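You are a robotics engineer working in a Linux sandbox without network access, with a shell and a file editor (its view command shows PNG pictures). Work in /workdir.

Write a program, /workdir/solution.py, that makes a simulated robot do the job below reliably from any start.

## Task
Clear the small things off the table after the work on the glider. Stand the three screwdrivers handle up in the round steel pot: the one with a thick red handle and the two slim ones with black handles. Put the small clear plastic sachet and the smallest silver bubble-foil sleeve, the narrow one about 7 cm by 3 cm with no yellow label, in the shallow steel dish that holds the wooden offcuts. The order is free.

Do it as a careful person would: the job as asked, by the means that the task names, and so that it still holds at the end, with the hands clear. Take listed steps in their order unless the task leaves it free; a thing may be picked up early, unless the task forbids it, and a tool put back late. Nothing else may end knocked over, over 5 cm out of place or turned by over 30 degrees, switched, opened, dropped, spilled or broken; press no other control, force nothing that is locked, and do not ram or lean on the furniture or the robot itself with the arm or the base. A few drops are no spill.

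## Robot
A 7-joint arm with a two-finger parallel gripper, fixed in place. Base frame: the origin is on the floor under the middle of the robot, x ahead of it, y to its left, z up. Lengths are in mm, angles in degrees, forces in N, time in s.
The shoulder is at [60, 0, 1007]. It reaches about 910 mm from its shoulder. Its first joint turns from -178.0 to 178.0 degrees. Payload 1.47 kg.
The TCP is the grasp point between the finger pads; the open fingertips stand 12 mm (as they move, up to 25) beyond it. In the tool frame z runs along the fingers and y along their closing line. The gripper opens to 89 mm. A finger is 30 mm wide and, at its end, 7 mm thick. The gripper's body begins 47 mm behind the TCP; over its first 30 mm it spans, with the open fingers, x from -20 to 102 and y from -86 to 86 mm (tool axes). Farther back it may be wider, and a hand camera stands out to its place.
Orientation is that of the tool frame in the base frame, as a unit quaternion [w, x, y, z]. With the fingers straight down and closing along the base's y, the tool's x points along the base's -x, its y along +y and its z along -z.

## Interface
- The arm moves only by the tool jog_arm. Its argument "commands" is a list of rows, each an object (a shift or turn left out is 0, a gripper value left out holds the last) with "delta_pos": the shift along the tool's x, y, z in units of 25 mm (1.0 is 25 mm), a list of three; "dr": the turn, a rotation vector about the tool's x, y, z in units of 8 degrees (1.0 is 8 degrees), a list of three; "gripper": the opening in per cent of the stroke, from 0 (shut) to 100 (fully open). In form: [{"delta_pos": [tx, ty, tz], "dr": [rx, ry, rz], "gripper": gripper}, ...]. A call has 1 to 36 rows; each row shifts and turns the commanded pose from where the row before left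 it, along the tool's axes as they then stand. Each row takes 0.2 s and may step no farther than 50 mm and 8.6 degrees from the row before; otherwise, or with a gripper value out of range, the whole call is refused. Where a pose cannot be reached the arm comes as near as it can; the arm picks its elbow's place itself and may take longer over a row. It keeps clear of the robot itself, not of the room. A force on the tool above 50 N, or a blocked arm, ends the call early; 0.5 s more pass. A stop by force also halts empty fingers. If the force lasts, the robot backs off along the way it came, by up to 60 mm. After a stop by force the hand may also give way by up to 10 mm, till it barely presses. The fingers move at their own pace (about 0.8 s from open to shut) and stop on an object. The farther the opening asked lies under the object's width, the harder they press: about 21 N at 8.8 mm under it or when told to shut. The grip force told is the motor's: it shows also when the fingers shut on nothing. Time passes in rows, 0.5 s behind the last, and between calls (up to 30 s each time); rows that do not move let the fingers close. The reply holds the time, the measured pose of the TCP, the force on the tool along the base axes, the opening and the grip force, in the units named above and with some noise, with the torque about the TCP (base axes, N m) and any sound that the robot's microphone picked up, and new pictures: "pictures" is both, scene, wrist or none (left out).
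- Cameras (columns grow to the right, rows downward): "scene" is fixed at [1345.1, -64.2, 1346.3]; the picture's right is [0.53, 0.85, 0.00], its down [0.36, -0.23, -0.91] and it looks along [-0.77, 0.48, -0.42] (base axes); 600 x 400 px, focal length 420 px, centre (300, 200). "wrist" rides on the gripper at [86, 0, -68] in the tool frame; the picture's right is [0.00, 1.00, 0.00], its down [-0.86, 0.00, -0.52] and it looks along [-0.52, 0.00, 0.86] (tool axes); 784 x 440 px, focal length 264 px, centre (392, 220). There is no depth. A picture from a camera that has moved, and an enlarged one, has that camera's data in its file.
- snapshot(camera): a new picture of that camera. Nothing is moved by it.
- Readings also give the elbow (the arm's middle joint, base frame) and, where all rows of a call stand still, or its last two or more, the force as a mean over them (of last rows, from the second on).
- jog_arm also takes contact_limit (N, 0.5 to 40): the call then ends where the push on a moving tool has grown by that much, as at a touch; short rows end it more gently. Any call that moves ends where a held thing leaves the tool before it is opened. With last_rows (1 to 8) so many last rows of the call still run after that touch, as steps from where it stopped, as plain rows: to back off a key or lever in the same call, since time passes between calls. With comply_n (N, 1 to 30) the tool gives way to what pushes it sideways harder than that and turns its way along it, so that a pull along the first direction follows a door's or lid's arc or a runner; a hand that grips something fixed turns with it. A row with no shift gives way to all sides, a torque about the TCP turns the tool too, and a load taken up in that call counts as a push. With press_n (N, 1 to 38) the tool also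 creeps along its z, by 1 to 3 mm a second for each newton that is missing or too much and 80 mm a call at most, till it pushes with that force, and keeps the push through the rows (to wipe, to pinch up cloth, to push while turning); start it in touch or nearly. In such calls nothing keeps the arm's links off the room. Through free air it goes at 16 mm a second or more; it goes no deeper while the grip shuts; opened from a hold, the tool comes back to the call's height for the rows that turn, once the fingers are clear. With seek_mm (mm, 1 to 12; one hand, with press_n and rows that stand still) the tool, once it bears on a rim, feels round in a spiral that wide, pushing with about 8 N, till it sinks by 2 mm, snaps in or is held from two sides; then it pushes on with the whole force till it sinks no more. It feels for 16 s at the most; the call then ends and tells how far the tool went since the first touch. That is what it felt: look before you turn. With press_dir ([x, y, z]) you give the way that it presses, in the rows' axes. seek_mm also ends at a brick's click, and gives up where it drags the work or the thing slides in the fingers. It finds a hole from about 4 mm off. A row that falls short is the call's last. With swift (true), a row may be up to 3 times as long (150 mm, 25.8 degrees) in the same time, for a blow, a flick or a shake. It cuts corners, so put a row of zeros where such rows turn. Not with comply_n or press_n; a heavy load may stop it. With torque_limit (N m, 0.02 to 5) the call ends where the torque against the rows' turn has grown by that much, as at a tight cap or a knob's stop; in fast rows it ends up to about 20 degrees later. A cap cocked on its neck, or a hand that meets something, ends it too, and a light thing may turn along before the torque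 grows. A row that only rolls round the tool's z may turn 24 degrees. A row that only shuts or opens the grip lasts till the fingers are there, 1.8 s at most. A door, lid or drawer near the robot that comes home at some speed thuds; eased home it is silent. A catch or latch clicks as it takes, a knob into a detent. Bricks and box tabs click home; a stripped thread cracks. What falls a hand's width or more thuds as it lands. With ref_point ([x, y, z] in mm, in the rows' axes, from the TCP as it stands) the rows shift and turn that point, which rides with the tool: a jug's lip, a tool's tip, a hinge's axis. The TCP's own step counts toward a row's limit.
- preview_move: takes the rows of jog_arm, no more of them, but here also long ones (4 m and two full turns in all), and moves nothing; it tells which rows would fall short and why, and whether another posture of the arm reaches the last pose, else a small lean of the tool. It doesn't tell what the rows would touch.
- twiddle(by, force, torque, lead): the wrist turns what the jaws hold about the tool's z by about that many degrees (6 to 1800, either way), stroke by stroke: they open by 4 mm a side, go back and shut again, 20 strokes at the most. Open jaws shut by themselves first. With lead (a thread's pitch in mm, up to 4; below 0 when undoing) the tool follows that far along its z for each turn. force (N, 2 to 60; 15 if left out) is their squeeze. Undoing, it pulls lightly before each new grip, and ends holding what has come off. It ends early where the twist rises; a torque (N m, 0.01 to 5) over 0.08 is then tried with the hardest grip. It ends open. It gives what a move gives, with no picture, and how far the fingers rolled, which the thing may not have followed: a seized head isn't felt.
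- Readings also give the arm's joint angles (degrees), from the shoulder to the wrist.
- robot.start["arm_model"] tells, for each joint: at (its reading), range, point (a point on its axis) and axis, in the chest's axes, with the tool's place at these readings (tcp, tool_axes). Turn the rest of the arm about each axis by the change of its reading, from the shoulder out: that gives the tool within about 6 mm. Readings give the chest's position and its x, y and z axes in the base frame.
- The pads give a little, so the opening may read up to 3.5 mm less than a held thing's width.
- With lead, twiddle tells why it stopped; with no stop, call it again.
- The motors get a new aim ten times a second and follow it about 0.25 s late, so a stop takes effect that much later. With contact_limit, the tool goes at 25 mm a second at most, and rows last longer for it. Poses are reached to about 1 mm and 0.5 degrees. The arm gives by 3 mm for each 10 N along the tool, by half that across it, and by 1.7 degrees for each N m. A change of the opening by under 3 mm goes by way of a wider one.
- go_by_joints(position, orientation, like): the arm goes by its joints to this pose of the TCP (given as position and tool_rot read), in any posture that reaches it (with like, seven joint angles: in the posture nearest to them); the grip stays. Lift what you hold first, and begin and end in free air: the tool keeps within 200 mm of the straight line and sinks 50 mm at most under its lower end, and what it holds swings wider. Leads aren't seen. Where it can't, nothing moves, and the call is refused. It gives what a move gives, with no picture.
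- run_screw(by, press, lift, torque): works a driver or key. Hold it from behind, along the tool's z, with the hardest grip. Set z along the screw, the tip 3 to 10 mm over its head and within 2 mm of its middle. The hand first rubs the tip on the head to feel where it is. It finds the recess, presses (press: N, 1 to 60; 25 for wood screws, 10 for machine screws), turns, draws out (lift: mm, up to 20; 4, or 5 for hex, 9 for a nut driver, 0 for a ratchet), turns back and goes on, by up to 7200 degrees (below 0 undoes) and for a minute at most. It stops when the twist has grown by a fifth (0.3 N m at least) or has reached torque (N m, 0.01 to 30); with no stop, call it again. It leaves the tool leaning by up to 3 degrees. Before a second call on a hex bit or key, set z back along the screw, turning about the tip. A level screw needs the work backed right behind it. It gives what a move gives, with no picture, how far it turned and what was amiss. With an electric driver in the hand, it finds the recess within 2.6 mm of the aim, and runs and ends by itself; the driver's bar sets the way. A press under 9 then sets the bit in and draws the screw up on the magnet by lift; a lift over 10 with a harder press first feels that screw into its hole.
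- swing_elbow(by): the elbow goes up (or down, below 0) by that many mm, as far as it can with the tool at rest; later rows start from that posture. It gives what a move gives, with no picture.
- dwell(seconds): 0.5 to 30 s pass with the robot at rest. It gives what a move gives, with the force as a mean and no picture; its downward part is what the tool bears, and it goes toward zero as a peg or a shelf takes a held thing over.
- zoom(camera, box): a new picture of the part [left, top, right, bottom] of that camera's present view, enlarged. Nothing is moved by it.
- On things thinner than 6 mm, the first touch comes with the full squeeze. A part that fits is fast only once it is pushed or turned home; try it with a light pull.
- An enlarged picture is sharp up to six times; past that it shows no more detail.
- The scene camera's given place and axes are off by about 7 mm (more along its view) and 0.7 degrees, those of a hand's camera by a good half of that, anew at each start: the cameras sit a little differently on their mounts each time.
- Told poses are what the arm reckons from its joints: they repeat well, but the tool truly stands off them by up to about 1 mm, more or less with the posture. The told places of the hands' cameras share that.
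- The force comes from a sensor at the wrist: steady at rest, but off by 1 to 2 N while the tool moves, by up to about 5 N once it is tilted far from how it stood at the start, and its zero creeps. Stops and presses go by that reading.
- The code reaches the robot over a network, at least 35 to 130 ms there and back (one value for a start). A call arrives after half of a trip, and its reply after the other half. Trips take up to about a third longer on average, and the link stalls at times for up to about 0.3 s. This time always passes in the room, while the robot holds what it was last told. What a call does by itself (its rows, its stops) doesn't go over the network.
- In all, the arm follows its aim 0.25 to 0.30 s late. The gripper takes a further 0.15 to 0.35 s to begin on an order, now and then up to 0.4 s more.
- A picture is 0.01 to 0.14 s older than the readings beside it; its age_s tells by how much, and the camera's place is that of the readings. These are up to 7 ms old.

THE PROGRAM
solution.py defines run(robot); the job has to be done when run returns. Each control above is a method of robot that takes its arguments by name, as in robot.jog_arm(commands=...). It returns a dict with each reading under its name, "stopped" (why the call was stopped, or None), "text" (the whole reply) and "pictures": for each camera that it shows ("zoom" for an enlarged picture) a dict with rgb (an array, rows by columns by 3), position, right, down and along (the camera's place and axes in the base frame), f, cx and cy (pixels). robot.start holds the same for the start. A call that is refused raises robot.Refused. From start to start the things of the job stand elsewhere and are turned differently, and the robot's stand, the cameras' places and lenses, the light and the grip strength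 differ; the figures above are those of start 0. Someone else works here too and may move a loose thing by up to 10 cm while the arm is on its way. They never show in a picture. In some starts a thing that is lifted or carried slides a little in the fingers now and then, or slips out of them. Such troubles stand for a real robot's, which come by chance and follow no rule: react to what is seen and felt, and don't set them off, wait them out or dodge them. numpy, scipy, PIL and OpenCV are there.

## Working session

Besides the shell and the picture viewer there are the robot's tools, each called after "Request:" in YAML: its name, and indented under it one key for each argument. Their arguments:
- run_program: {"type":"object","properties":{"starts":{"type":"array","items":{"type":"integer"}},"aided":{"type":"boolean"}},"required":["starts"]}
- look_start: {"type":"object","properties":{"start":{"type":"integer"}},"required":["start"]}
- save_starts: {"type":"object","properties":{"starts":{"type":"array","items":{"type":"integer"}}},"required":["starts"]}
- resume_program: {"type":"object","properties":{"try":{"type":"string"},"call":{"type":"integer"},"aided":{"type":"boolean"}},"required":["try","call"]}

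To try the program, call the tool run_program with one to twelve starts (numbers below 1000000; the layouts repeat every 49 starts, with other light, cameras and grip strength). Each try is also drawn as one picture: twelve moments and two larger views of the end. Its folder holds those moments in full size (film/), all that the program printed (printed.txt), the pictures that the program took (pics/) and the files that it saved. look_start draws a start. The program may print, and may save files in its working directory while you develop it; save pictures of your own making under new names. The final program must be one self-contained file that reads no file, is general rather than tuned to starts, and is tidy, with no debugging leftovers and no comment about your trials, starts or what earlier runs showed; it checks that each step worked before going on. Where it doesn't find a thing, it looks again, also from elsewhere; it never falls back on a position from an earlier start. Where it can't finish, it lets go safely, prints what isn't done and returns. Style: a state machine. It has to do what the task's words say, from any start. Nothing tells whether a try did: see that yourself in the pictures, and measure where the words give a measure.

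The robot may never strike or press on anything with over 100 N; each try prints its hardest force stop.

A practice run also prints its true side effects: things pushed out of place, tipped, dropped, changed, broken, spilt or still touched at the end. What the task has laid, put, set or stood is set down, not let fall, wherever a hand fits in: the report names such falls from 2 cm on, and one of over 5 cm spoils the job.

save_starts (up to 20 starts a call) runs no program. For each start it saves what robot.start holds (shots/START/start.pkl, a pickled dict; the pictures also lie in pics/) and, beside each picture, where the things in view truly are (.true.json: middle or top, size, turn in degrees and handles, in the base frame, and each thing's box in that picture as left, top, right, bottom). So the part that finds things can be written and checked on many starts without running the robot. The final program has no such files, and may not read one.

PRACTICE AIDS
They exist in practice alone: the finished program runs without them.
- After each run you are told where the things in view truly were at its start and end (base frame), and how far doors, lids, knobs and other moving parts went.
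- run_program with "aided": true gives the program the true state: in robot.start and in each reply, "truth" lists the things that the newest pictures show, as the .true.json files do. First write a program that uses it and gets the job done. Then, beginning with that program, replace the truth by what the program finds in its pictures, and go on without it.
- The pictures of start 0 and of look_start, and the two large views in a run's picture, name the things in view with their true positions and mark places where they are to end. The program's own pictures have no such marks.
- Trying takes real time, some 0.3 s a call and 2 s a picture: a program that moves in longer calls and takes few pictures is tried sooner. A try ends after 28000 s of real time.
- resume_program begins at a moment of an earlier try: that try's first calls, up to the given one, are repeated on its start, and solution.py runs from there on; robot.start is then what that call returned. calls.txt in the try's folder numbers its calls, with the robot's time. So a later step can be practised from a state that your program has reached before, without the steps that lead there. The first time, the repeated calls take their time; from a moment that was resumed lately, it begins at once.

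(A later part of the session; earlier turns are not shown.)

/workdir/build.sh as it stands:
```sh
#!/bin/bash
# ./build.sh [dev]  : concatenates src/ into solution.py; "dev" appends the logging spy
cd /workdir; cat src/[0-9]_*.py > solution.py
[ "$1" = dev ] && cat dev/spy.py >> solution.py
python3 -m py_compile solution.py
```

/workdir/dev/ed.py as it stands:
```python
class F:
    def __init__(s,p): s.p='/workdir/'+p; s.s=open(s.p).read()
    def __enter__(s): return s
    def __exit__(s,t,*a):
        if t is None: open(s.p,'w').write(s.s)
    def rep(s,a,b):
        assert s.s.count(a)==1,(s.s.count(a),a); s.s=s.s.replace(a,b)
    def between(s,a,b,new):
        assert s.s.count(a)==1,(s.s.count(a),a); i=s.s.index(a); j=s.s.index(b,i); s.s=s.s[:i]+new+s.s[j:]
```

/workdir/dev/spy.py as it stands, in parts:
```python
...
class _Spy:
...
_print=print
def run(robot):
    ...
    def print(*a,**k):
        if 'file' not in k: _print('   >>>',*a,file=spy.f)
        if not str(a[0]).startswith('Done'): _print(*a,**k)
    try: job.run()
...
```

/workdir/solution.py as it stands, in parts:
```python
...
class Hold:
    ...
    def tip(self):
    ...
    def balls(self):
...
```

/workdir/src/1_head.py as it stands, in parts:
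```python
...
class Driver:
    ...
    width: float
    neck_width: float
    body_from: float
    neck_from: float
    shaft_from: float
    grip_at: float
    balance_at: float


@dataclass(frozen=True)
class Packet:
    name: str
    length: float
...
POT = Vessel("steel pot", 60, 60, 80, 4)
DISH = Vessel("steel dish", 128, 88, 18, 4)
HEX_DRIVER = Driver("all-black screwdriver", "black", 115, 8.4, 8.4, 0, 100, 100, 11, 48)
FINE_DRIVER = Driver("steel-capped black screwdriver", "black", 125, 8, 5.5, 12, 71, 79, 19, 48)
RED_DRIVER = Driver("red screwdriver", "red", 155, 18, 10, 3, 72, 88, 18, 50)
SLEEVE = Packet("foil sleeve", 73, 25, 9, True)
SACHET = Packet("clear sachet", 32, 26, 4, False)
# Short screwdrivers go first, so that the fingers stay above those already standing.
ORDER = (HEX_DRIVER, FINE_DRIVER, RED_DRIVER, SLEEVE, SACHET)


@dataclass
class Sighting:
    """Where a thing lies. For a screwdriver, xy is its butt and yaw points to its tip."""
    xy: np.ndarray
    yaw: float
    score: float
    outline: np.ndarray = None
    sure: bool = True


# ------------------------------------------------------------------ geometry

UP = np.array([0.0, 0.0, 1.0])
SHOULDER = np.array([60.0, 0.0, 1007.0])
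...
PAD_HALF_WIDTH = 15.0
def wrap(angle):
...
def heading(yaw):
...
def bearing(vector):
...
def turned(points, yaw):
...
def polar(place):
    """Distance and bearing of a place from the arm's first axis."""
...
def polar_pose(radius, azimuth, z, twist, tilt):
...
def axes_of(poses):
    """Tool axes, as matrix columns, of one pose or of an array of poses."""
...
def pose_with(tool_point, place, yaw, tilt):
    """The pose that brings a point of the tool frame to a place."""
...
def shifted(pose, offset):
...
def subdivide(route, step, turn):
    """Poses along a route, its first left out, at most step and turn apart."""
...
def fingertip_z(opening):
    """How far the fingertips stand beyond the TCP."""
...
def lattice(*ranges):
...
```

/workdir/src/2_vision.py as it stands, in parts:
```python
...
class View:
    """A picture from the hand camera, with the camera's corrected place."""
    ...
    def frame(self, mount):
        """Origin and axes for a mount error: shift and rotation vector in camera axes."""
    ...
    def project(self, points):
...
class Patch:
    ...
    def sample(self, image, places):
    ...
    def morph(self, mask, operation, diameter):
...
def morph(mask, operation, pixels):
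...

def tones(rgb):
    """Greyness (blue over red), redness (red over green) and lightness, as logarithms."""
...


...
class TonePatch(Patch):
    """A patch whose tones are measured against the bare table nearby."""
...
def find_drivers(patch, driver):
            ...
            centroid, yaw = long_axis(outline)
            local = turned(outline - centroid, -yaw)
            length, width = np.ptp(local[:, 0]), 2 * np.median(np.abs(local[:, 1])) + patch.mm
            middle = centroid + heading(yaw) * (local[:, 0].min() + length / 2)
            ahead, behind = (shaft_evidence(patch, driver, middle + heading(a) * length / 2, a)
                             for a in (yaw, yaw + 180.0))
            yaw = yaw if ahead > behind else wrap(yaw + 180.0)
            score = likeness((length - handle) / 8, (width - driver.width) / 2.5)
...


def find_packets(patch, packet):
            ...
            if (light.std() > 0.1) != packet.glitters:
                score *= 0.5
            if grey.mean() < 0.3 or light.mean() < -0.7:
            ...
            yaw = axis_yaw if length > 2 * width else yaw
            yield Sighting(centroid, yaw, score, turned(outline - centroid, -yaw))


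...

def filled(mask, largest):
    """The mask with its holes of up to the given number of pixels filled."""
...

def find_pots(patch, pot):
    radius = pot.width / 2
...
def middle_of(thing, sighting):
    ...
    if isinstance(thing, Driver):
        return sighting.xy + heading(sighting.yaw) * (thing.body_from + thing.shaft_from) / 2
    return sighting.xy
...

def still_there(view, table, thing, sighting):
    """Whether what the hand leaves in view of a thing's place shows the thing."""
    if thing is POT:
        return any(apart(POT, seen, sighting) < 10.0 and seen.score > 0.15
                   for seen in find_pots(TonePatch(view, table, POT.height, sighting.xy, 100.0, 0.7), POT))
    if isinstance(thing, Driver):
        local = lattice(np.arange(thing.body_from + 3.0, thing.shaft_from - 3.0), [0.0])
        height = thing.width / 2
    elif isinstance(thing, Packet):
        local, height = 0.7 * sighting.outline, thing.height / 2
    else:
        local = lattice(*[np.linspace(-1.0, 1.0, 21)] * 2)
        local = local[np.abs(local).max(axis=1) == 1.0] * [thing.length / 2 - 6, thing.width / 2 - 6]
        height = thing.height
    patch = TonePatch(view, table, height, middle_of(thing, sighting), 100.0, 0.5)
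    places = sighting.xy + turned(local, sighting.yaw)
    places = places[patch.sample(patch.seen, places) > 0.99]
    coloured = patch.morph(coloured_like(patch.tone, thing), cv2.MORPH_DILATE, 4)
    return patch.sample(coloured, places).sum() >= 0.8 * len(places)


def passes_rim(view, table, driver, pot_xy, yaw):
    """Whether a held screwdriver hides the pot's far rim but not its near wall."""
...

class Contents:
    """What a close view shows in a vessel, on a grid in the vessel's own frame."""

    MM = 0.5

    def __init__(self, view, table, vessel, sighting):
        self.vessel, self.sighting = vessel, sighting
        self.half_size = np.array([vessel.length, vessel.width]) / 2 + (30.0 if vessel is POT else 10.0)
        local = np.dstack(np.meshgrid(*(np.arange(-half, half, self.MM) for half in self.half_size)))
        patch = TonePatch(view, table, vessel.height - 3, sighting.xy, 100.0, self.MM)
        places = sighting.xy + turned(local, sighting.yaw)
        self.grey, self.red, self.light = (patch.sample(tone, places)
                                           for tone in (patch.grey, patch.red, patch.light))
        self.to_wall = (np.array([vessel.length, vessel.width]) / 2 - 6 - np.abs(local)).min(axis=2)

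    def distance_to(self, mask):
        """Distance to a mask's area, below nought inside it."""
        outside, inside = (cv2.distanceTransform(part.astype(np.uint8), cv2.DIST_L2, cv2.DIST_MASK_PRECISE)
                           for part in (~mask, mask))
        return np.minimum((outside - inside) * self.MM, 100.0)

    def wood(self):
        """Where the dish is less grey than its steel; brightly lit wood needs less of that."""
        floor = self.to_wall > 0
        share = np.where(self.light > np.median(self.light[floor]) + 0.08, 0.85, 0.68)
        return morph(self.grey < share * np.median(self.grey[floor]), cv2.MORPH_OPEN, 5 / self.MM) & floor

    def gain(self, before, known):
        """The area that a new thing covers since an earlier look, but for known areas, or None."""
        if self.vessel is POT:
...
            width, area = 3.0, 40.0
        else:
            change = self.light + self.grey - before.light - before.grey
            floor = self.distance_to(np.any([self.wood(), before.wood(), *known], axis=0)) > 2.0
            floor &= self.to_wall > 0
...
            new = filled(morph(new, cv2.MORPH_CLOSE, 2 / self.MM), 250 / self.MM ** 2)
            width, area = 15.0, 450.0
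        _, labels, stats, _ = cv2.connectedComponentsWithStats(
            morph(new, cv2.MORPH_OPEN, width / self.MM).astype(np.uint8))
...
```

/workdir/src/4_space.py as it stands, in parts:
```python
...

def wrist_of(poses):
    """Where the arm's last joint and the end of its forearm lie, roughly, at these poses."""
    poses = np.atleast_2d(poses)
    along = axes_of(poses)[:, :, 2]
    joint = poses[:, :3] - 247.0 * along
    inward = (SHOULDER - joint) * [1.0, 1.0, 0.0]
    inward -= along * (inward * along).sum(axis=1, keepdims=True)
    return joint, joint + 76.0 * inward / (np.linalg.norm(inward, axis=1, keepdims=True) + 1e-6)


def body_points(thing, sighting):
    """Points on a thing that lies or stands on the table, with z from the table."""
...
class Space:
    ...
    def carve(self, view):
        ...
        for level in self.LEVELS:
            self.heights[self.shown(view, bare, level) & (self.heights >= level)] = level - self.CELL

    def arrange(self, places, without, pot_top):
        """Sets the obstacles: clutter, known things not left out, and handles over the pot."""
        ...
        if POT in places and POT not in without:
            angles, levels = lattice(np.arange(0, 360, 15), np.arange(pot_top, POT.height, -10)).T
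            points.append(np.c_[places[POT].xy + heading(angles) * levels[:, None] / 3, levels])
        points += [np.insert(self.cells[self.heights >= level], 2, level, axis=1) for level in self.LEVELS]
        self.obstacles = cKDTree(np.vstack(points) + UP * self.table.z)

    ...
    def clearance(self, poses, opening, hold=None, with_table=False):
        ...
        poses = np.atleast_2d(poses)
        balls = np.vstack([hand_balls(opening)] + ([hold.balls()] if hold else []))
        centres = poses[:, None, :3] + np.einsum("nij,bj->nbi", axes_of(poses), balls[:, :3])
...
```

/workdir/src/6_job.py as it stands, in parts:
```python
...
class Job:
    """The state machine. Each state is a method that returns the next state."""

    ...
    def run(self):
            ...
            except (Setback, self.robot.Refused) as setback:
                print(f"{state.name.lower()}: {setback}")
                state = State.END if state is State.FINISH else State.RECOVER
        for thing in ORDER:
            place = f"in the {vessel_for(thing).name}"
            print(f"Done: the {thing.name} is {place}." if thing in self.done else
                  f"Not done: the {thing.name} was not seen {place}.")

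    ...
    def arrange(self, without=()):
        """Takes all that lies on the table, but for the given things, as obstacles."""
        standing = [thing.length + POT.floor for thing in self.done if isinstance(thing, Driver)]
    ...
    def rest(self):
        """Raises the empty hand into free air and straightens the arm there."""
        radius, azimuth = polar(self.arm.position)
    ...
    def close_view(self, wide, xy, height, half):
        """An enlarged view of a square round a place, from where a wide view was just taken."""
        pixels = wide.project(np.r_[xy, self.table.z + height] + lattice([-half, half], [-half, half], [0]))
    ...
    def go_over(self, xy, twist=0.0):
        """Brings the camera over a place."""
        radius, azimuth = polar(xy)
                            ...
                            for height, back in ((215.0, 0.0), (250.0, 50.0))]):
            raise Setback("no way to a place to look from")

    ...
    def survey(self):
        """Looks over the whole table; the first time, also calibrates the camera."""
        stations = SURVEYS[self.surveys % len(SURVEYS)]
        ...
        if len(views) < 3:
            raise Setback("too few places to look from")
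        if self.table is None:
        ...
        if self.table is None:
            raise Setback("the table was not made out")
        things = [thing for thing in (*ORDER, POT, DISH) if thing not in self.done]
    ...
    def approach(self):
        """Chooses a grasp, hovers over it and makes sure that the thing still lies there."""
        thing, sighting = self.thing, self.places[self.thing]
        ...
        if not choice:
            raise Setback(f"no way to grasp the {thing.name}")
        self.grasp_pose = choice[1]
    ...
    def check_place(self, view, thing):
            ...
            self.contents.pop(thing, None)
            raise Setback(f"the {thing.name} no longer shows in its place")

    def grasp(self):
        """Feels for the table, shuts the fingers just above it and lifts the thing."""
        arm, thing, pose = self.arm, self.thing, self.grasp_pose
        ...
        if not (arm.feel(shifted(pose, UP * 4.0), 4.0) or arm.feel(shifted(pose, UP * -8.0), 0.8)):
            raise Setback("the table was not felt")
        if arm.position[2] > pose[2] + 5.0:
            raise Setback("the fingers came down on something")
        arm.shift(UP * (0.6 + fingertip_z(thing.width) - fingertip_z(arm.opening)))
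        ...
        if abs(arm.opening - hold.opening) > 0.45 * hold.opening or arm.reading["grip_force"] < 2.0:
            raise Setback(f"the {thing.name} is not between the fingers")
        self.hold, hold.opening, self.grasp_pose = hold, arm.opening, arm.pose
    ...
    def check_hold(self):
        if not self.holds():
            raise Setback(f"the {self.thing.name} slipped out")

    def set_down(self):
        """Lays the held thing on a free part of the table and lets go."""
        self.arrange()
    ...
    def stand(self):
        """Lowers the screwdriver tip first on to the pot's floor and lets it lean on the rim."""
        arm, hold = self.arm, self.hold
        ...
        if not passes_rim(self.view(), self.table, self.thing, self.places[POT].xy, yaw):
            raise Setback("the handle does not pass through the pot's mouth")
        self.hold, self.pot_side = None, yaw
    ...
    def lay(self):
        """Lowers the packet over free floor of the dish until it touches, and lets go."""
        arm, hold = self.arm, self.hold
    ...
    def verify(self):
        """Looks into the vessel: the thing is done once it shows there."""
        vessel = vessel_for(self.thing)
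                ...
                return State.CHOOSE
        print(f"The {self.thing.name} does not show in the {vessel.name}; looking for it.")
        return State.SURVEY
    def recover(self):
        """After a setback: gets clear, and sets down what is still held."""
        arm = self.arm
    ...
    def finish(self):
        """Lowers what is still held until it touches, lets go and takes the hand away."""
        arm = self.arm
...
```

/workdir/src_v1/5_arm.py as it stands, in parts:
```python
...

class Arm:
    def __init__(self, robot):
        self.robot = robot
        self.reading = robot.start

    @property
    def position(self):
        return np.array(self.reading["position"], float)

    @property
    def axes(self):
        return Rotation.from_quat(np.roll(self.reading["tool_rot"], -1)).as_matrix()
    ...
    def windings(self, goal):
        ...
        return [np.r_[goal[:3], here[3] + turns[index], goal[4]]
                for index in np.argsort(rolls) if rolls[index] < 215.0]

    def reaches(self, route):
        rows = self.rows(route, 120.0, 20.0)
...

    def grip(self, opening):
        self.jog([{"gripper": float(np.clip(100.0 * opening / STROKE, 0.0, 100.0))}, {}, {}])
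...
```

```bash
cd /workdir; rm -rf src_v2; cp -r src src_v2; git mv 2>/dev/null; mv src/6_job.py /tmp/6_job_old.py
cat > src/3_hold.py <<'EOF'
# -------------------------------------------------------- things in the hand

class Hold:
    """A thing between the fingers, in the tool frame, as it lies once they have centred it."""

    def __init__(self, thing, sighting, table, arm):
        self.thing, self.opening, self.taken_at = thing, thing.width, arm.pose
        z = table.z + thing.height / 2
        self.origin = (np.r_[sighting.xy, z] - arm.position) @ arm.axes
        self.axis = np.r_[heading(sighting.yaw), 0.0] @ arm.axes
        if isinstance(thing, Driver):
            self.origin[1] = self.axis[1] = 0.0
            self.axis /= np.linalg.norm(self.axis)
            self.tip = self.origin + self.axis * thing.length
            along = np.linspace(0.0, thing.length, 12)
            radii = np.where(along < thing.shaft_from, thing.width / 2, 2.0)
            self.balls = np.c_[self.origin + np.outer(along, self.axis), radii]
        else:
            edge = self.origin + turned(sighting.outline, sighting.yaw) @ arm.axes[:2]
            between = edge[np.abs(edge[:, 0]) < PAD_HALF_WIDTH, 1]
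            edge[:, 1] -= (between.min() + between.max()) / 2
            self.opening = np.ptp(between)
            self.tip = edge[sighting.outline[:, 0].argmax()]
            self.balls = np.insert(edge[::max(1, len(edge) // 40)], 3, thing.height / 2, axis=1)

    def sighting(self, pose):
        """Where the thing would lie if let go at a pose."""
        axes = axes_of(pose)
        return Sighting(pose[:2] + (axes @ self.origin)[:2], bearing(axes @ self.axis), 0.0)


EOF
cat > src/6_plans.py <<'EOF'
# --------------------------------------------------------------------- plans
# A choice is a list of poses: one to travel to, then those that must be reachable from it.

TRAVEL_OPENING = 60.0
WRIST_RADIUS = 570.0
FOREARM_REACH = 642.0
FLIP_GRASP_TILT = 55.0
FLIP_RELEASE_TILT = -49.0


def cheapest_first(ranked):
    return [item for _, item in sorted(ranked, key=lambda pair: pair[0])]


def approach_opening(thing):
    return thing.width + (20.0 if isinstance(thing, Driver) else 16.0)


def routes(here, goal, upright):
    """Ever higher routes to a goal that keep away from the arm's foot."""
    for rise in (None, 0.0, 35.0, 70.0, 110.0, 160.0, 220.0):
        start, end = here.copy(), goal.copy()
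        for pose in (start, end) if rise is not None else ():
            climb = max(here[2], goal[2]) + rise - pose[2]
            radius, azimuth = polar(pose)
            inward = np.clip(radius - WRIST_RADIUS, 0.0, climb / 2)
            pose[:3] += np.r_[-inward * heading(azimuth), climb]
        halfway = (start + end) / 2
        radius, azimuth = polar(halfway)
        if upright:
            place = polar_pose(420.0, azimuth, halfway[2], 0.0, 0.0)[:3]
            yield [start, np.r_[place, start[3], 0.0], np.r_[place, end[3], 0.0], end, goal]
        else:
            least = min(320.0, (polar(start)[0] + polar(end)[0]) / 2)
            halfway[:2] += heading(azimuth) * max(least - radius, 0.0)
            yield [start, halfway, end, goal]


def on_table(table, xy, yaw, tilt):
    """The pose in which the nearly shut fingertips rest on the table at a place."""
    corner = [-PAD_HALF_WIDTH * np.sign(tilt), 0.0, fingertip_z(0.0)]
    return pose_with(corner, np.r_[xy, table.z], yaw, tilt)


def end_grasps(table, thing, sighting):
    """Slanted grasps (cost, pose) near the blunt end, with which a thing can be upended."""
    if isinstance(thing, Packet):
        xy = sighting.along(-0.22 * thing.length)
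        return [(0.0, on_table(table, xy, sighting.yaw, FLIP_GRASP_TILT))]
    xy = sighting.along(thing.grip_at)
    return [(abs(tilt - 39.0) / 3, on_table(table, xy, sighting.yaw, tilt))
            for tilt in (40.0, 35.0, 46.0, 30.0)]


def middle_grasps(table, thing, sighting):
    """Grasps (cost, pose) that serve to lay a thing elsewhere; upright ones for a packet."""
    if isinstance(thing, Driver):
        return [(abs(tilt) / 4 + abs(skew) / 2 + abs(slide) / 5 + way / 90,
                 on_table(table, sighting.along(thing.balance_at + slide),
                          sighting.yaw + way + skew, tilt))
                for way, tilt, skew, slide in lattice([0, 180], [0, 15, 30, 42, -15],
                                                      [0, -20, 20, -35, 35], [0, -25, 15])]
    ways, xy = (0.0, 180.0, 90.0, 270.0), sighting.xy
    if thing.length > 2 * thing.width:
        along, across = sighting.outline.T
        widest = (along[across.argmin()] + along[across.argmax()]) / 2
        ways, xy = ways[:2], sighting.along(0.7 * widest)
    return [(abs(slide) + 12.0 * (way % 180.0 > 0),
             on_table(table, xy + heading(sighting.yaw + way) * slide, sighting.yaw + way, 0.0))
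            for way, slide in lattice(ways, thing.length * np.array([0, -0.1, 0.1, -0.25, 0.25]))]


def grasp_choices(space, thing, grasps):
    """Hover and grasp poses for those grasps that have room."""
    ranked = []
    for cost, pose in grasps:
        hover = shifted(pose, np.r_[-20.0 * np.sign(pose[4]) * heading(pose[3]), 55.0])
        radius, azimuth = polar(pose)
        joint, forearm = wrist_of(pose)
        if (polar(joint)[0] > max(WRIST_RADIUS, radius + 1.0)
                or np.linalg.norm(forearm - SHOULDER) > FOREARM_REACH):
            continue
        gap = min(*space.clearance(np.linspace(hover, pose, 5), approach_opening(thing)),
                  *space.clearance([hover], TRAVEL_OPENING))
        if gap > 2.0:
            cost += max(15.0 - gap, 0.0) + max(abs(wrap(pose[3] - azimuth)) - 100.0, 0.0) / 10
            ranked.append((cost, [hover, pose]))
    return cheapest_first(ranked)


def table_choices(space, arm, hold):
    """Poses above and on bare table where the held thing would lie handily.

    A packet held by its end is stood on its tip, leaning over, so that it lies down turned over.
    """
    here, table, thing = arm.pose, space.table, hold.thing
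    z, tilt = hold.taken_at[[2, 4]]
    turn = wrap(hold.sighting(hold.taken_at).yaw - hold.taken_at[3])
    ranked = []
    for radius, swing, twist in lattice([400, 450, 500, 550], np.arange(-36, 37, 6),
                                        [-100, -75, -50, -20, 20, 50, 75, 100]):
        pose = polar_pose(radius, polar(here)[1] + swing, z, twist - turn, tilt)
        lying = hold.sighting(pose)
        if isinstance(thing, Packet) and tilt > FLIP_GRASP_TILT / 2:
            pose = pose_with(hold.tip, np.r_[pose[:2], table.z], pose[3], FLIP_RELEASE_TILT)
        points = body_points(thing, lying) + UP * table.z
        poses = [pose, cheapest_first(end_grasps(table, thing, lying))[0]]
        room = min(space.obstacles.query(points)[0].min() - 15.0,
                   space.inside(points[0]) - 30.0, space.inside(points[-1]) - 30.0,
                   *space.clearance(poses, TRAVEL_OPENING))
        if room > 10.0 and max(polar(joint)[0] for joint in wrist_of(poses)[0]) < WRIST_RADIUS:
            cost = (np.linalg.norm(pose[:2] - here[:2]) + arm.spin_to(pose)
                    + abs(abs(twist) - 75.0) + 4 * max(40.0 - room, 0.0))
            ranked.append((cost, [shifted(pose, UP * 25.0), pose]))
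    return cheapest_first(ranked)


def upright_pose(hold, tip, yaw, lean=0.0):
    """The pose that stands a held screwdriver with its tip at a place."""
    return pose_with(hold.tip, tip, yaw, bearing(hold.axis[[0, 2]]) - 90.0 + lean)


def pot_choices(arm, hold, floor, height, former_yaw):
    """Poses with the screwdriver upright: beside the pot, over it and on its floor."""
    ranked = []
    for twist in (-140, -125, -110, -95, -80, 80, 95, 110, 125, 140):
        yaw = polar(floor)[1] + twist
        poses = [upright_pose(hold, floor + np.r_[aside * heading(yaw), rise], yaw)
                 for aside, rise in ((60.0, height), (5.0, height), (5.0, 0.0))]
        cost = abs(abs(twist) - 105) + arm.spin_to(poses[0]) / 8
        if former_yaw is not None:
            cost += abs(wrap(yaw - former_yaw)) / 2
        ranked.append((cost, poses))
    return cheapest_first(ranked)


def dish_choices(arm, hold, contents, taken):
    """Poses above and on the dish's floor for a held packet.

    Free floor round the packet counts most, then room for the fingers, then slack for
    a packet that has slid along the pads and for the fingers' spread as they let go.
    """
    dish, to_wall = contents.sighting, contents.to_wall
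    to_things = contents.distance_to([contents.wood(), *taken])
    edge = hold.balls[:, :2] * [1, -1]
    packet = np.vstack([edge, (edge + edge.mean(axis=0)) / 2])
    slid = np.vstack([edge + [6.0, 0.0], edge - [6.0, 0.0]])
    fingers, spread = (lattice(np.linspace(-1, 1, 7) * PAD_HALF_WIDTH, np.r_[sides, -sides])
                       for sides in hold.opening / 2 + np.array([[0, 5, 9], [9, 12, 15]]))
    wishes = ((3.0, packet, np.minimum(to_things, to_wall + 1), (-50.0, 2.5)),
              (1.0, fingers, to_things, (-4.0, 2.0)),
              (0.9, fingers, to_wall, (-7.0, 1.0)),
              (0.5, slid, to_wall, (-50.0, 1.0)),
              (0.3, spread, to_things, (-6.0, 1.0)),
              (0.1, spread, to_wall, (-7.0, 0.0)))
    places = lattice(np.arange(-45, 46, 1.5), np.arange(-27, 28, 1.5))
    ranked = []
    for yaw in np.arange(0.0, 360.0, 7.5):
        merits = sum(weight * contents.room(gaps, turned(shape, yaw), places).clip(*limits)
                     for weight, shape, gaps, limits in wishes)
        xy = dish.xy + turned(places[merits.argmax()], dish.yaw)
        pose = np.r_[xy, hold.taken_at[2] + DISH.floor, dish.yaw + yaw, 0.0]
        twist = abs(wrap(pose[3] - polar(pose)[1]))
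        cost = arm.spin_to(pose) / 200 + max(twist - 150.0, 0.0) / 10 - merits.max()
        ranked.append((cost, [shifted(pose, UP * 30.0), pose]))
    return cheapest_first(ranked)


EOF
cat > src/7_job.py <<'EOF'
# ------------------------------------------------------------------- the job

# Places to look over the table from: radius, azimuth, twist and tilt.
SURVEYS = (
    ((400, -55, -30, 30), (330, -40, -110, 0), (450, -20, 10, 35), (330, 10, 0, 25),
     (450, 35, -10, 35), (330, 50, 110, 0), (400, 65, 30, 30), (320, 85, -10, 15)),
    ((450, -70, 0, 35), (470, -40, 0, 40), (300, -30, 0, 10), (470, -8, 0, 40), (300, 15, 0, 10),
     (470, 22, 0, 40), (470, 52, 0, 40), (300, 60, 0, 10), (450, 85, 0, 35)))
SURVEY_Z = SHOULDER[2] + 110.0
# Where tips go down, from the pot's middle: one slot for each screwdriver, and spare ones.
POT_SLOTS = ((5.0, 5.0), (5.0, -5.0), (5.0, 0.0))
SPARE_SLOTS = ((3.0, 12.0), (3.0, -12.0))
PACKET_SQUEEZE = 6.0
MOST_TRIES = 20
MOST_MISSES = 8
MOST_RECOVERIES = 3


class State(Enum):
    SURVEY = auto()
    CHOOSE = auto()
    LOCATE = auto()
    APPROACH = auto()
    GRASP = auto()
    TURN = auto()
    STAND = auto()
    LAY = auto()
    VERIFY = auto()
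    RECOVER = auto()
    FINISH = auto()
    END = auto()


class Job:
    """The state machine. Each state is a method that returns the next state."""

    def __init__(self, robot):
        self.arm = Arm(robot)
        self.mount = np.zeros(6)
        self.table = self.space = None
        self.leads = {}            # thing: where the last survey may have seen it
        self.places = {}           # thing: where it is taken to lie
        self.contents = {}         # vessel: the latest look into it
        self.former_contents = {}  # vessel: the look that a new thing is measured against
        self.done = {}             # thing: the area that it covers in its vessel
        self.lifted = set()
        self.tries, self.misses = Counter(), Counter()
        self.surveys = self.recoveries = 0
        self.thing = self.hold = self.grasp_pose = self.after_grasp = self.pot_yaw = None

    def run(self):
        state = State.SURVEY
        while state is not State.END:
            try:
                state = getattr(self, state.name.lower())()
            except (Setback, self.arm.robot.Refused) as setback:
                print(f"{state.name.lower()}: {setback}")
                state = State.END if state is State.FINISH else State.RECOVER
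        for thing in ORDER:
            place = f"in the {vessel_for(thing).name}"
            print(f"Done: the {thing.name} is {place}." if thing in self.done else
                  f"Not done: the {thing.name} was not seen {place}.")

    # ---- states

    def survey(self):
        """Looks over the whole table; the first time, also calibrates the camera."""
        stations = SURVEYS[self.surveys % len(SURVEYS)]
        self.surveys += 1
        self.rest()
        views = []
        for radius, azimuth, twist, tilt in stations[::1 if self.arm.position[1] < 0 else -1]:
            goal = self.arm.windings(polar_pose(radius, azimuth, SURVEY_Z, twist, tilt))[0]
            if self.arm.reaches([goal]):
                self.arm.follow([goal], 40.0, TRAVEL_OPENING)
                views.append(self.view())
        if len(views) < 3:
            raise Setback("too few places to look from")
        if self.table is None:
            self.mount, self.table = calibrate(views) or (self.mount, None)
        if self.table is None:
            raise Setback("the table was not made out")
        things = [thing for thing in (*ORDER, POT, DISH) if thing not in self.done]
        found = [find(view, self.table, things) for view in views]
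        self.leads = {thing: vote(thing, [seen for part in found for seen in part[thing]])
                      for thing in things}
        self.places = {thing: leads[0] for thing, leads in self.leads.items() if leads}
        self.space = Space(views, self.table)
        return State.CHOOSE

    def choose(self):
        """Takes the next thing; one that keeps being missed is looked for anew, then put last."""
        self.recoveries = 0
        if self.space is None:
            return State.SURVEY if self.surveys < 3 else State.FINISH
        waiting = [thing for thing in ORDER if thing not in self.done
                   and self.tries[thing] < MOST_TRIES and self.misses[thing] < MOST_MISSES]
        if not waiting:
            return State.FINISH
        self.thing = min(waiting, key=lambda thing: self.misses[thing] // 4)
        self.tries[self.thing] += 1
        self.misses[self.thing] += 1
        return State.SURVEY if self.misses[self.thing] % 4 == 3 else State.LOCATE

    def locate(self):
        """Looks closely at the thing and its vessel. A thing that fell may lie in the vessel."""
        if self.arm.is_twisted():
            self.rest()
        vessel = vessel_for(self.thing)
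        is_known = vessel in self.places and vessel in self.contents
        if not is_known and not self.seek(vessel):
            return State.SURVEY
        if self.seek(self.thing):
            return State.APPROACH
        return State.VERIFY if self.thing in self.lifted else State.SURVEY

    def approach(self):
        """Chooses a grasp, hovers over it and makes sure that the thing still lies there."""
        thing, sighting = self.thing, self.places[self.thing]
        if isinstance(thing, Driver):
            ways = [(end_grasps, State.STAND), (middle_grasps, State.TURN)]
        elif sighting.overturned and thing in self.lifted and self.tries[thing] < MOST_TRIES / 2:
            ways = [(end_grasps, State.TURN), (middle_grasps, State.TURN)]
        else:
            ways = [(middle_grasps, State.LAY)]
        self.arrange(without=[thing])
        for grasps, after_grasp in ways:
            choices = grasp_choices(self.space, thing, grasps(self.table, thing, sighting))
            choice = self.travel(choices)
            if choice:
                break
        else:
            raise Setback(f"no way to grasp the {thing.name}")
        self.grasp_pose, self.after_grasp = choice[1], after_grasp
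        view, middle = self.view(), middle_of(thing, sighting)
        for seen in find(view, self.table, [thing], middle, 110.0, 0.5)[thing]:
            if apart(thing, seen, sighting) < 6.0:
                self.grasp_pose[:2] += middle_of(thing, seen) - middle
                sighting.xy = sighting.xy + middle_of(thing, seen) - middle
        self.check_place(view, thing)
        return State.GRASP

    def grasp(self):
        """Feels for the table, shuts the fingers just above it and lifts the thing."""
        arm, thing, pose = self.arm, self.thing, self.grasp_pose
        arm.grip(approach_opening(thing))
        arm.move(shifted(pose, UP * 22.0))
        if not arm.touch_down(pose, 4.0, 8.0):
            raise Setback("the table was not felt")
        if arm.position[2] > pose[2] + 5.0:
            raise Setback("the fingers came down on something")
        arm.shift(UP * (0.6 + fingertip_z(thing.width) - fingertip_z(arm.opening)))
        self.check_place(self.view(), thing)
        hold = Hold(thing, self.places[thing], self.table, arm)
        arm.grip(0.0 if isinstance(thing, Driver) else hold.opening - PACKET_SQUEEZE)
        if abs(arm.opening - hold.opening) > 0.45 * hold.opening or arm.grip_force < 2.0:
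            raise Setback(f"the {thing.name} is not between the fingers")
        self.hold, hold.opening = hold, arm.opening
        self.lifted.add(thing)
        self.misses[thing] = 0
        del self.places[thing]
        arm.shift(UP * 30.0, 8.0)
        self.check_hold()
        return self.after_grasp

    def turn(self):
        """Lays a screwdriver so that its end can be grasped, or a packet right side up."""
        self.set_down()
        return State.CHOOSE

    def stand(self):
        """Lowers the screwdriver tip first on to the pot's floor and lets it lean on the rim."""
        arm, hold, standing = self.arm, self.hold, self.standing_lengths()
        floor = np.r_[self.places[POT].xy, self.table.z + POT.floor]
        height = max(standing, default=POT.height) + 21.0
        self.arrange(without=[POT])
        choices = [poses for poses in pot_choices(arm, hold, floor, height, self.pot_yaw)
                   if self.space.clearance(poses, 40.0, hold).min() > 10.0]
        yaw = self.carry(choices, "the pot")[0][3]
        for slot in (POT_SLOTS[len(standing)], *SPARE_SLOTS):
            if self.lower_tip(floor + np.r_[turned(slot, yaw), 0.0], height, yaw):
                break
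        else:
            raise Setback("the tip does not come to rest on the pot's floor")
        if not passes_rim(self.view(), self.table, self.thing, floor[:2], yaw):
            raise Setback("the handle does not pass through the pot's mouth")
        self.pot_yaw = yaw
        self.let_go(hold.opening + 14.0, -60.0 * arm.axes[:, 2])
        return State.VERIFY

    def lay(self):
        """Lowers the packet over free floor of the dish until it touches, and lets go."""
        arm = self.arm
        choices = dish_choices(arm, self.hold, self.contents[DISH], self.areas_in(DISH))
        pose = self.carry(choices, "the dish")[1]
        self.check_place(self.view(), DISH)
        arm.touch_down(pose, 18.0, 5.0)
        self.check_hold()
        self.check_place(self.view(), DISH)
        arm.shift(UP * 0.5)
        self.let_go(arm.opening + 4.0, UP * 40.0)
        return State.VERIFY

    def verify(self):
        """Looks into the vessel: the thing is done once it shows there."""
        vessel = vessel_for(self.thing)
        if self.seek(vessel):
            area = self.contents[vessel].gain(self.former_contents[vessel], self.areas_in(vessel))
            if area is not None:
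                self.done[self.thing] = area
                self.former_contents[vessel] = self.contents[vessel]
                return State.CHOOSE
        print(f"The {self.thing.name} does not show in the {vessel.name}; looking for it.")
        return State.SURVEY

    def recover(self):
        """After a setback: gets clear, and sets down what is still held."""
        arm = self.arm
        self.recoveries += 1
        if self.recoveries > MOST_RECOVERIES:
            return State.FINISH
        if self.holds():
            arm.shift(UP * (100.0 if isinstance(self.thing, Driver) else 30.0))
            self.set_down()
            return State.CHOOSE
        if self.hold:
            self.places[self.thing] = self.hold.sighting(arm.pose)
        self.let_go(max(arm.opening, approach_opening(self.thing or ORDER[0])), UP * 40.0)
        return State.CHOOSE

    def finish(self):
        """Lowers what is still held until it touches, lets go and takes the hand away."""
        arm = self.arm
        if self.holds():
            arm.feel(shifted(arm.pose, UP * (self.hold.taken_at[2] - arm.position[2])), 2.0)
            self.let_go(approach_opening(self.thing), UP * 50.0)
        self.hold = None
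        self.rest()
        return State.END

    # ---- handling

    def holds(self):
        return (self.hold is not None and self.arm.opening > 0.55 * self.hold.opening
                and self.arm.grip_force > 1.5)

    def check_hold(self):
        if not self.holds():
            raise Setback(f"the {self.thing.name} slipped out")

    def let_go(self, opening, retreat):
        self.hold = None
        self.arm.grip(opening)
        self.arm.shift(retreat, 7.0)

    def carry(self, choices, goal):
        """Takes the held thing to the first choice within reach, and returns that choice."""
        self.arrange()
        choice = self.travel(choices)
        if not choice:
            raise Setback(f"no way to {goal} with the {self.thing.name}")
        self.check_hold()
        return choice

    def set_down(self):
        """Lays the held thing on a free part of the table and lets go."""
        self.arrange()
        pose = self.carry(table_choices(self.space, self.arm, self.hold), "a free place")[1]
        self.arm.touch_down(pose, 4.0, 5.0)
        self.check_hold()
        self.places[self.thing] = self.hold.sighting(self.arm.pose)
        self.let_go(approach_opening(self.thing), UP * 45.0)

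    def lower_tip(self, spot, height, yaw):
        """Lowers the screwdriver from a height; returns whether it rests on the pot's floor."""
        arm, hold = self.arm, self.hold
        arm.move(upright_pose(hold, spot + UP * height, yaw), 15.0)
        if arm.feel(upright_pose(hold, spot + UP * (POT.height - 20.0), yaw), 5.0):
            self.check_hold()
            self.check_place(self.view(), POT)
            return False
        self.check_place(self.view(), POT)
        lean = 10.0 if self.thing.width < 12.0 else 4.0
        touched = any(arm.feel(upright_pose(hold, spot + UP * rise, yaw, tilt), step)
                      for rise, tilt, step in ((12, 0.0, 4.0), (9, lean, 3.0), (-15, lean, 1.0)))
        self.check_hold()
        return touched and (arm.position + arm.axes @ hold.tip - spot)[2] < 18.0

    # ---- moving

    def standing_lengths(self):
        return [thing.length for thing in self.done if isinstance(thing, Driver)]

    def arrange(self, without=()):
        """Takes all that lies on the table, but for the given things, as obstacles."""
        self.space.arrange(self.places, without, max(self.standing_lengths(), default=0.0))

    def is_clear(self, route):
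        opening = self.hold.opening if self.hold else TRAVEL_OPENING
        poses = subdivide([self.arm.pose, self.arm.pose, *route], 12.0, 5.0)
        gaps = self.space.clearance(poses, opening, self.hold, with_table=True)
        return gaps.min() >= min(20.0, gaps[0] - 1.0, gaps[-1] - 1.0)

    def travel(self, choices):
        """Goes to the first choice that has a clear route and is within reach; returns it."""
        for upright, choice in itertools.product((False, True), choices[:24]):
            for goal in self.arm.windings(choice[0]):
                onward = [pose + goal - choice[0] for pose in choice[1:]]
                route = next(filter(self.is_clear, routes(self.arm.pose, goal, upright)), None)
                if route is not None and self.arm.reaches(route + onward):
                    self.arm.follow(route, opening=None if self.hold else TRAVEL_OPENING)
                    return choice
        return None

    def rest(self):
        """Raises the empty hand into free air and straightens the arm there."""
        arm = self.arm
        radius, azimuth = polar(arm.position)
        twist = wrap(arm.pose[3] - azimuth)
        if self.space and arm.position[2] < SURVEY_Z - 40.0:
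            self.arrange()
            if not self.travel([[polar_pose(400.0, azimuth, SURVEY_Z, twist * share, tilt)]
                                for share in (1.0, 0.5) for tilt in (0.0, arm.pose[4])]):
                arm.shift(UP * (SURVEY_Z - 40.0 - arm.position[2]), 25.0)
        if arm.is_twisted() or self.space is None:
            arm.untwist(polar_pose(min(radius, 400.0), azimuth, SURVEY_Z + 30.0, 0.0, 0.0))

    def go_over(self, xy, twist):
        """Brings the camera over a place."""
        radius, azimuth = polar(xy)
        tilt = 25.0 if radius > 300.0 else 10.0
        radius = np.clip(radius - 80.0, 280.0, 560.0)
        self.arrange()
        if not self.travel([[polar_pose(radius - back, azimuth, self.table.z + height, twist, tilt)]
                            for height, back in ((215.0, 0.0), (250.0, 50.0))]):
            raise Setback("no way to a place to look from")

    # ---- looking

    def view(self):
        return View(self.arm.picture(), self.arm, self.mount, 2.0 if self.table else 8.0)

    def close_view(self, wide, xy, height, half):
        """An enlarged view of a square round a place, from where a wide view was just taken."""
        corners = np.r_[xy, self.table.z + height] + lattice([-half, half], [-half, half], [0])
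        pixels, size = wide.project(corners), np.array(wide.rgb.shape[1::-1])
        low = np.clip(pixels.min(axis=0), 0, size - 80)
        high = np.clip(pixels.max(axis=0), low + 80, size)
        return View(self.arm.picture([int(n) for n in (*low, *high)]), self.arm, self.mount)

    def inspect(self, thing, xy, twist):
        """Looks closely for a thing at or near a place; notes where it is, if it is there."""
        for _ in range(2):
            self.go_over(xy, twist)
            wide = self.view()
            self.space.carve(wide)
            found = find(wide, self.table, [thing], xy, 260.0, 0.7)[thing]
            if not found:
                return False
            aimed, xy = xy, middle_of(thing, found[0])
            if np.linalg.norm(xy - aimed) < 40.0:
                break
        half = 0.7 * thing.length if isinstance(thing, Driver) else 0.5 * thing.length + 25.0
        close = self.close_view(wide, xy, thing.height if thing is POT else 0.0, half)
        found = find(close, self.table, [thing], xy, half + 20.0, 0.5)[thing]
        if not found or found[0].score < 0.45 or not found[0].sure:
            return False
        sighting = self.places[thing] = found[0]
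        if isinstance(thing, Vessel):
            if thing in self.former_contents:
                yaw = self.former_contents[thing].sighting.yaw
                sighting.yaw = yaw + wrap(2 * (sighting.yaw - yaw)) / 2
            self.contents[thing] = Contents(close, self.table, thing, sighting)
            self.former_contents.setdefault(thing, self.contents[thing])
        return True

    def seek(self, thing):
        """Inspects the thing's last known place from two sides, then other likely places."""
        last = [self.places[thing]] if thing in self.places else []
        looks = [(lead, twist) for lead in last for twist in (0.0, 70.0)]
        looks += [(lead, 0.0) for lead in self.leads[thing][:3]
                  if all(apart(thing, lead, known) > 100.0 for known in last)]
        if any(self.inspect(thing, middle_of(thing, lead), twist) for lead, twist in looks):
            return True
        self.places.pop(thing, None)
        print(f"The {thing.name} was not found; looking again.")
        return False

    def check_place(self, view, thing):
        if not still_there(view, self.table, thing, self.places[thing]):
            self.contents.pop(thing, None)
            raise Setback(f"the {thing.name} no longer shows in its place")

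    def areas_in(self, vessel):
        return [area for thing, area in self.done.items() if vessel_for(thing) is vessel]


def run(robot):
    Job(robot).run()
EOF
cat > /tmp/e.py <<'EOF'
import sys; sys.path.insert(0,'dev')
from ed import F
with F('src/1_head.py') as f:
    f.rep('    neck_width: float\n',''); f.rep('    neck_from: float\n','')
    f.rep('    balance_at: float\n','''    balance_at: float

    @property
    def height(self):
        return self.width
''')
    f.rep('115, 8.4, 8.4, 0, 100, 100, 11, 48','115, 8.4, 0, 100, 11, 48')
    f.rep('125, 8, 5.5, 12, 71, 79, 19, 48','125, 8, 12, 79, 19, 48')
    f.rep('155, 18, 10, 3, 72, 88, 18, 50','155, 18, 3, 88, 18, 50')
    f.rep('''SLEEVE, SACHET)


''','''SLEEVE, SACHET)


def vessel_for(thing):
    return POT if isinstance(thing, Driver) else DISH


''')
    f.rep('''    """Where a thing lies. For a screwdriver, xy is its butt and yaw points to its tip."""''','''    """Where a thing lies: xy is its middle, or a screwdriver's butt; yaw points to its tip."""''')
    f.rep('''    sure: bool = True
''','''    sure: bool = True
    overturned: bool = False

    def along(self, distance):
        return self.xy + heading(self.yaw) * distance
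''')
with F('src/2_vision.py') as f:
    f.rep('score *= 0.5','score *= 0.6')
    f.rep('''            yield Sighting(centroid, yaw, score, turned(outline - centroid, -yaw))
''','''            local = turned(outline - centroid, -yaw)
            if local[:, 0].max() < -local[:, 0].min():
                yaw, local = wrap(yaw + 180.0), -local
            smooth = np.abs(np.diff(light.reshape(17, 13), axis=0)).mean() < 0.04
            yield Sighting(centroid, yaw, score, local, overturned=packet.glitters and smooth)
''')
    f.rep('return sighting.xy + heading(sighting.yaw) * (thing.body_from + thing.shaft_from) / 2','return sighting.along((thing.body_from + thing.shaft_from) / 2)')
    f.between('def still_there','def passes_rim','''def still_there(view, table, thing, sighting):
    """Whether what the hand leaves in view of a thing's place shows the thing."""
    height = thing.height if isinstance(thing, Vessel) else thing.height / 2
    patch = TonePatch(view, table, height, middle_of(thing, sighting), 100.0,
                      0.7 if thing is POT else 0.5)
    if thing is POT:
        return any(apart(POT, seen, sighting) < 10.0 and seen.score > 0.15
                   for seen in find_pots(patch, POT))
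    if thing is DISH:
        square = lattice(*[np.linspace(-0.5, 0.5, 21)] * 2)
        local = square[np.abs(square).max(axis=1) == 0.5] * [DISH.length - 12, DISH.width - 12]
    elif isinstance(thing, Packet):
        local = 0.7 * sighting.outline
    else:
        local = lattice(np.arange(thing.body_from + 3.0, thing.shaft_from - 3.0), [0.0])
    places = sighting.xy + turned(local, sighting.yaw)
    places = places[patch.sample(patch.seen, places) > 0.99]
    coloured = patch.morph(coloured_like(patch.tone, thing), cv2.MORPH_DILATE, 4)
    return patch.sample(coloured, places).sum() >= 0.8 * len(places)


''')
s=open('src/2_vision.py').read()
s=s[:s.index('class Contents')]+'''class Contents:
    """What a close view shows in a vessel, on a grid in the vessel's own frame."""

    MM = 0.5

    def __init__(self, view, table, vessel, sighting):
        self.vessel, self.sighting = vessel, sighting
        half_size = np.array([vessel.length, vessel.width]) / 2
        self.corner = -half_size - (30.0 if vessel is POT else 10.0)
        local = np.dstack(np.meshgrid(*(np.arange(low, -low, self.MM) for low in self.corner)))
        patch = TonePatch(view, table, vessel.height - 3, sighting.xy, 100.0, self.MM)
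        places = sighting.xy + turned(local, sighting.yaw)
        self.grey, self.red, self.light = (patch.sample(tone, places)
                                           for tone in (patch.grey, patch.red, patch.light))
        self.to_wall = (half_size - 6 - np.abs(local)).min(axis=2)

    def distance_to(self, masks):
        """Distance to the area that any of the masks covers, below nought inside it."""
        area = np.any(masks, axis=0).astype(np.uint8)
        outside, inside = (cv2.distanceTransform(part, cv2.DIST_L2, cv2.DIST_MASK_PRECISE)
                           for part in (1 - area, area))
        return np.minimum((outside - inside) * self.MM, 100.0)

    def room(self, distances, shape, places):
        """For each place, the least of the distances under a shape that is put there."""
        cells = (places[:, None] + shape - self.corner) / self.MM
        return ndimage.map_coordinates(distances, cells.T[::-1], order=1, mode="nearest").min(0)

    def wood(self):
        """Where the dish is less grey than its steel; brightly lit wood needs less of that."""
        floor = self.to_wall > 0
        share = np.where(self.light > np.median(self.light[floor]) + 0.08, 0.85, 0.68)
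        wooden = self.grey < share * np.median(self.grey[floor])
        return morph(wooden, cv2.MORPH_OPEN, 5 / self.MM) & floor

    def gain(self, before, taken):
        """The area that a new thing covers since an earlier look, or None."""
        if self.vessel is POT:
            new = (np.abs(self.light - before.light) > 0.3) | (self.red - before.red > 0.35)
            width, area = 3.0, 40.0
        else:
            change = self.light + self.grey - before.light - before.grey
            floor = self.distance_to([self.wood(), before.wood(), *taken]) > 2.0
            floor &= self.to_wall > 0
            new = floor & (np.abs(change - np.median(change[floor])) > 0.04)
            new = filled(morph(new, cv2.MORPH_CLOSE, 2 / self.MM), 250 / self.MM ** 2)
            width, area = 15.0, 450.0
        _, labels, stats, _ = cv2.connectedComponentsWithStats(
            morph(new, cv2.MORPH_OPEN, width / self.MM).astype(np.uint8))
        sizes = stats[1:, cv2.CC_STAT_AREA] * self.MM ** 2
        return labels == sizes.argmax() + 1 if sizes.max(initial=0.0) > area else None


'''
a=s.index('def filled('); b=s.index('def find_pots'); fn=s[a:b]; s=s[:a]+s[b:]; s=s.replace('def tones(rgb)',fn+'def tones(rgb)')
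open('src/2_vision.py','w').write(s)
with F('src/4_space.py') as f:
    f.between('def wrist_of','def body_points','''def wrist_of(poses):
    """Where the arm's last joint and the end of its forearm lie, roughly, at one or more poses."""
    along = axes_of(poses)[..., 2]
    joint = np.asarray(poses)[..., :3] - 247.0 * along
    inward = (SHOULDER - joint) * [1.0, 1.0, 0.0]
    inward -= along * (inward * along).sum(axis=-1, keepdims=True)
    return joint, joint + 76.0 * inward / (np.linalg.norm(inward, axis=-1, keepdims=True) + 1e-6)


''')
    f.rep('without, pot_top)','without, tallest)')
    f.rep('''            angles, levels = lattice(np.arange(0, 360, 15), np.arange(pot_top, POT.height, -10)).T
''','''            angles, levels = lattice(np.arange(0, 360, 15),
                                     np.arange(POT.floor + tallest, POT.height, -10)).T
''')
    f.rep('''level, axis=1) for level in self.LEVELS]''','''level, axis=1)
                   for level in self.LEVELS]''')
    f.rep('poses = np.atleast_2d(poses)\n        balls','poses = np.array(poses)\n        balls'); f.rep('hold.balls()','hold.balls')
with F('src/5_arm.py') as f:
    f.rep('class Arm:\n','class Arm:\n    """The robot\'s controls in terms of poses, with its latest readings."""\n\n')
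    f.rep('''    @property
    def joints''','''    @property
    def grip_force(self):
        return self.reading["grip_force"]

    @property
    def joints''')
    f.rep('''    def reaches(''','''    def spin_to(self, goal):
        return abs(self.windings(goal)[0][3] - self.pose[3])

    def reaches(''')
    f.rep('''    def grip(self''','''    def touch_down(self, pose, above, below):
        """Sinks to just above a pose, then slowly to just below it; returns whether it touched."""
        return (self.feel(shifted(pose, UP * above), 4.0)
                or self.feel(shifted(pose, UP * -below), 0.8))

    def grip(self''')
with F('dev/spy.py') as f:
    f.rep("if 'file' not in k: _print","if 'file' not in k: _print")
    f.rep("if not str(a[0]).startswith('Done'): _print(*a,**k)","if 'file' in k: _print(*a,**k)\n        elif not str(a[0]).startswith('Done'): _print(a[0].split(';')[0])")
EOF
python3 /tmp/e.py; ./build.sh; awk 'length>100{print FILENAME":"FNR}' solution.py; python3 -m pyflakes solution.py 2>&1 | head; wc -l solution.py
./build.sh dev; cat >> solution.py <<'EOF'
ORDER=(SLEEVE,SACHET)
_i=Job.__init__
def _n(s,r): _i(s,r); s.lifted.add(SLEEVE)
Job.__init__=_n
EOF
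```

```text
solution.py:752
python3.13: No module named pyflakes
1478 solution.py
```

Request:
resume_program:
  try: "015_start35"
  call: 147
  aided: true

```text
start 35: the program crashed; ended at 237 s after 1 calls; force stops 0; side effects: prop sleeve tipped; picture: runs/016_start35/film.png
truly, at the start (base frame, mm): hex driver middle [554.0, 441.0, 804.0], turned -151.0 degrees; brush pot middle [667.0, 156.0, 840.0], turned -151.0 degrees; foam model stand middle [726.0, 638.0, 943.0], turned -45.0 degrees; precision screwdriver middle [599.0, 43.0, 804.0], turned -115.0 degrees; flat screwdriver middle [453.0, 40.0, 809.0], turned -26.0 degrees; padded propeller sleeve middle [295.0, 525.0, 804.0], turned 37.0 degrees; parts dish middle [360.0, 347.0, 809.0], turned -45.0 degrees; balsa offcut middle [373.0, 315.0, 810.0], turned -65.0 degrees; balsa offcut middle [358.0, 347.0, 810.0], turned -95.0 degrees; balsa offcut middle [343.0, 378.0, 810.0], turned -125.0 degrees
truly, at the end (base frame, mm): hex driver middle [675.0, 145.0, 857.0], turned -29.0 degrees; brush pot middle [667.0, 156.0, 840.0], turned -151.0 degrees; foam model stand middle [726.0, 638.0, 943.0], turned -45.0 degrees; precision screwdriver middle [665.0, 146.0, 858.0], turned -60.0 degrees; flat screwdriver middle [671.0, 151.0, 875.0], turned -55.0 degrees; padded propeller sleeve middle [311.0, 444.0, 804.0], turned 100.0 degrees; parts dish middle [360.0, 347.0, 809.0], turned -45.0 degrees; small spares sachet middle [169.0, 446.0, 802.0], turned 176.0 degrees; balsa offcut middle [358.0, 347.0, 810.0], turned -95.0 degrees; balsa offcut middle [373.0, 315.0, 810.0], turned -65.0 degrees; balsa offcut middle [343.0, 378.0, 810.0], turned -125.0 degrees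; port aileron middle [524.0, 679.0, 1086.0], turned to 0.0 degrees (shut -18.0, open 18.0); carbon glider wing middle [650.0, 579.0, 1095.0], turned -45.0 degrees
truly, parts that move: port aileron turns from -18 (shut) to 18 (open) degrees: 0 at the start, 0 to 0 on the way, 0 at the end; starboard aileron turns from -18 (shut) to 18 (open) degrees: 5.5 at the start, 5.5 to 5.5 on the way, 5.5 at the end; checker test button slides from 0 (shut) to 2 (open) mm: -0 at the start, -0 to -0 on the way, -0 at the end; servo tester knob turns from -70 (shut) to 70 (open) degrees: 0 at the start, 0 to 0 on the way, 0 at the end
Traceback (most recent call last):
  File "solution.py", line 1531, in run
    try: job.run()
         ~~~~~~~^^
  File "solution.py", line 1134, in run
    state = getattr(self, state.name.lower())()
  File "solution.py", line 1152, in survey
    goal = self.arm.windings(polar_pose(radius, azimuth, SURVEY_Z, twist, tilt))[0]
           ~~~~~~~~~~~~~~~~~^^^^^^^^^^^^^^^^^^^^^^^^^^^^^^^^^^^^^^^^^^^^^^^^^^^^
  File "solution.py", line 840, in windings
    swing = polar(wrist_of(goal)[0][0])[1] - polar(wrist_of(here)[0][0])[1]
            ~~~~~^^^^^^^^^^^^^^^^^^^^^^
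  File "solution.py", line 114, in polar
    offset = place[:2] - SHOULDER[:2]
             ~~~~~^^^^
IndexError: invalid index to scalar variable.
```

```bash
cd /workdir; sed -i 's/polar(wrist_of(goal)\[0\]\[0\])\[1\] - polar(wrist_of(here)\[0\]\[0\])\[1\]/polar(wrist_of(goal)[0])[1] - polar(wrist_of(here)[0])[1]/; s/if rolls\[index\] < 215.0\]/if rolls[index] <= max(215.0, rolls.min())]/' src/5_arm.py
cat > /tmp/e.py <<'EOF'
import sys; sys.path.insert(0,'dev')
from ed import F
with F('src/4_space.py') as f:
    f.rep('''            self.heights[self.shown(view, bare, level) & (self.heights >= level)] = level - self.CELL
''','''            seen_through = self.shown(view, bare, level)
            self.heights[seen_through & (self.heights >= level)] = level - self.CELL
''')
EOF
python3 /tmp/e.py; cat > dev/only_packets.py <<'EOF'
ORDER=(SLEEVE,SACHET)
_i=Job.__init__
def _n(s,r): _i(s,r); s.lifted.add(SLEEVE)
Job.__init__=_n
EOF
./build.sh dev; cat dev/only_packets.py >> solution.py
```

```text
(no output)
```

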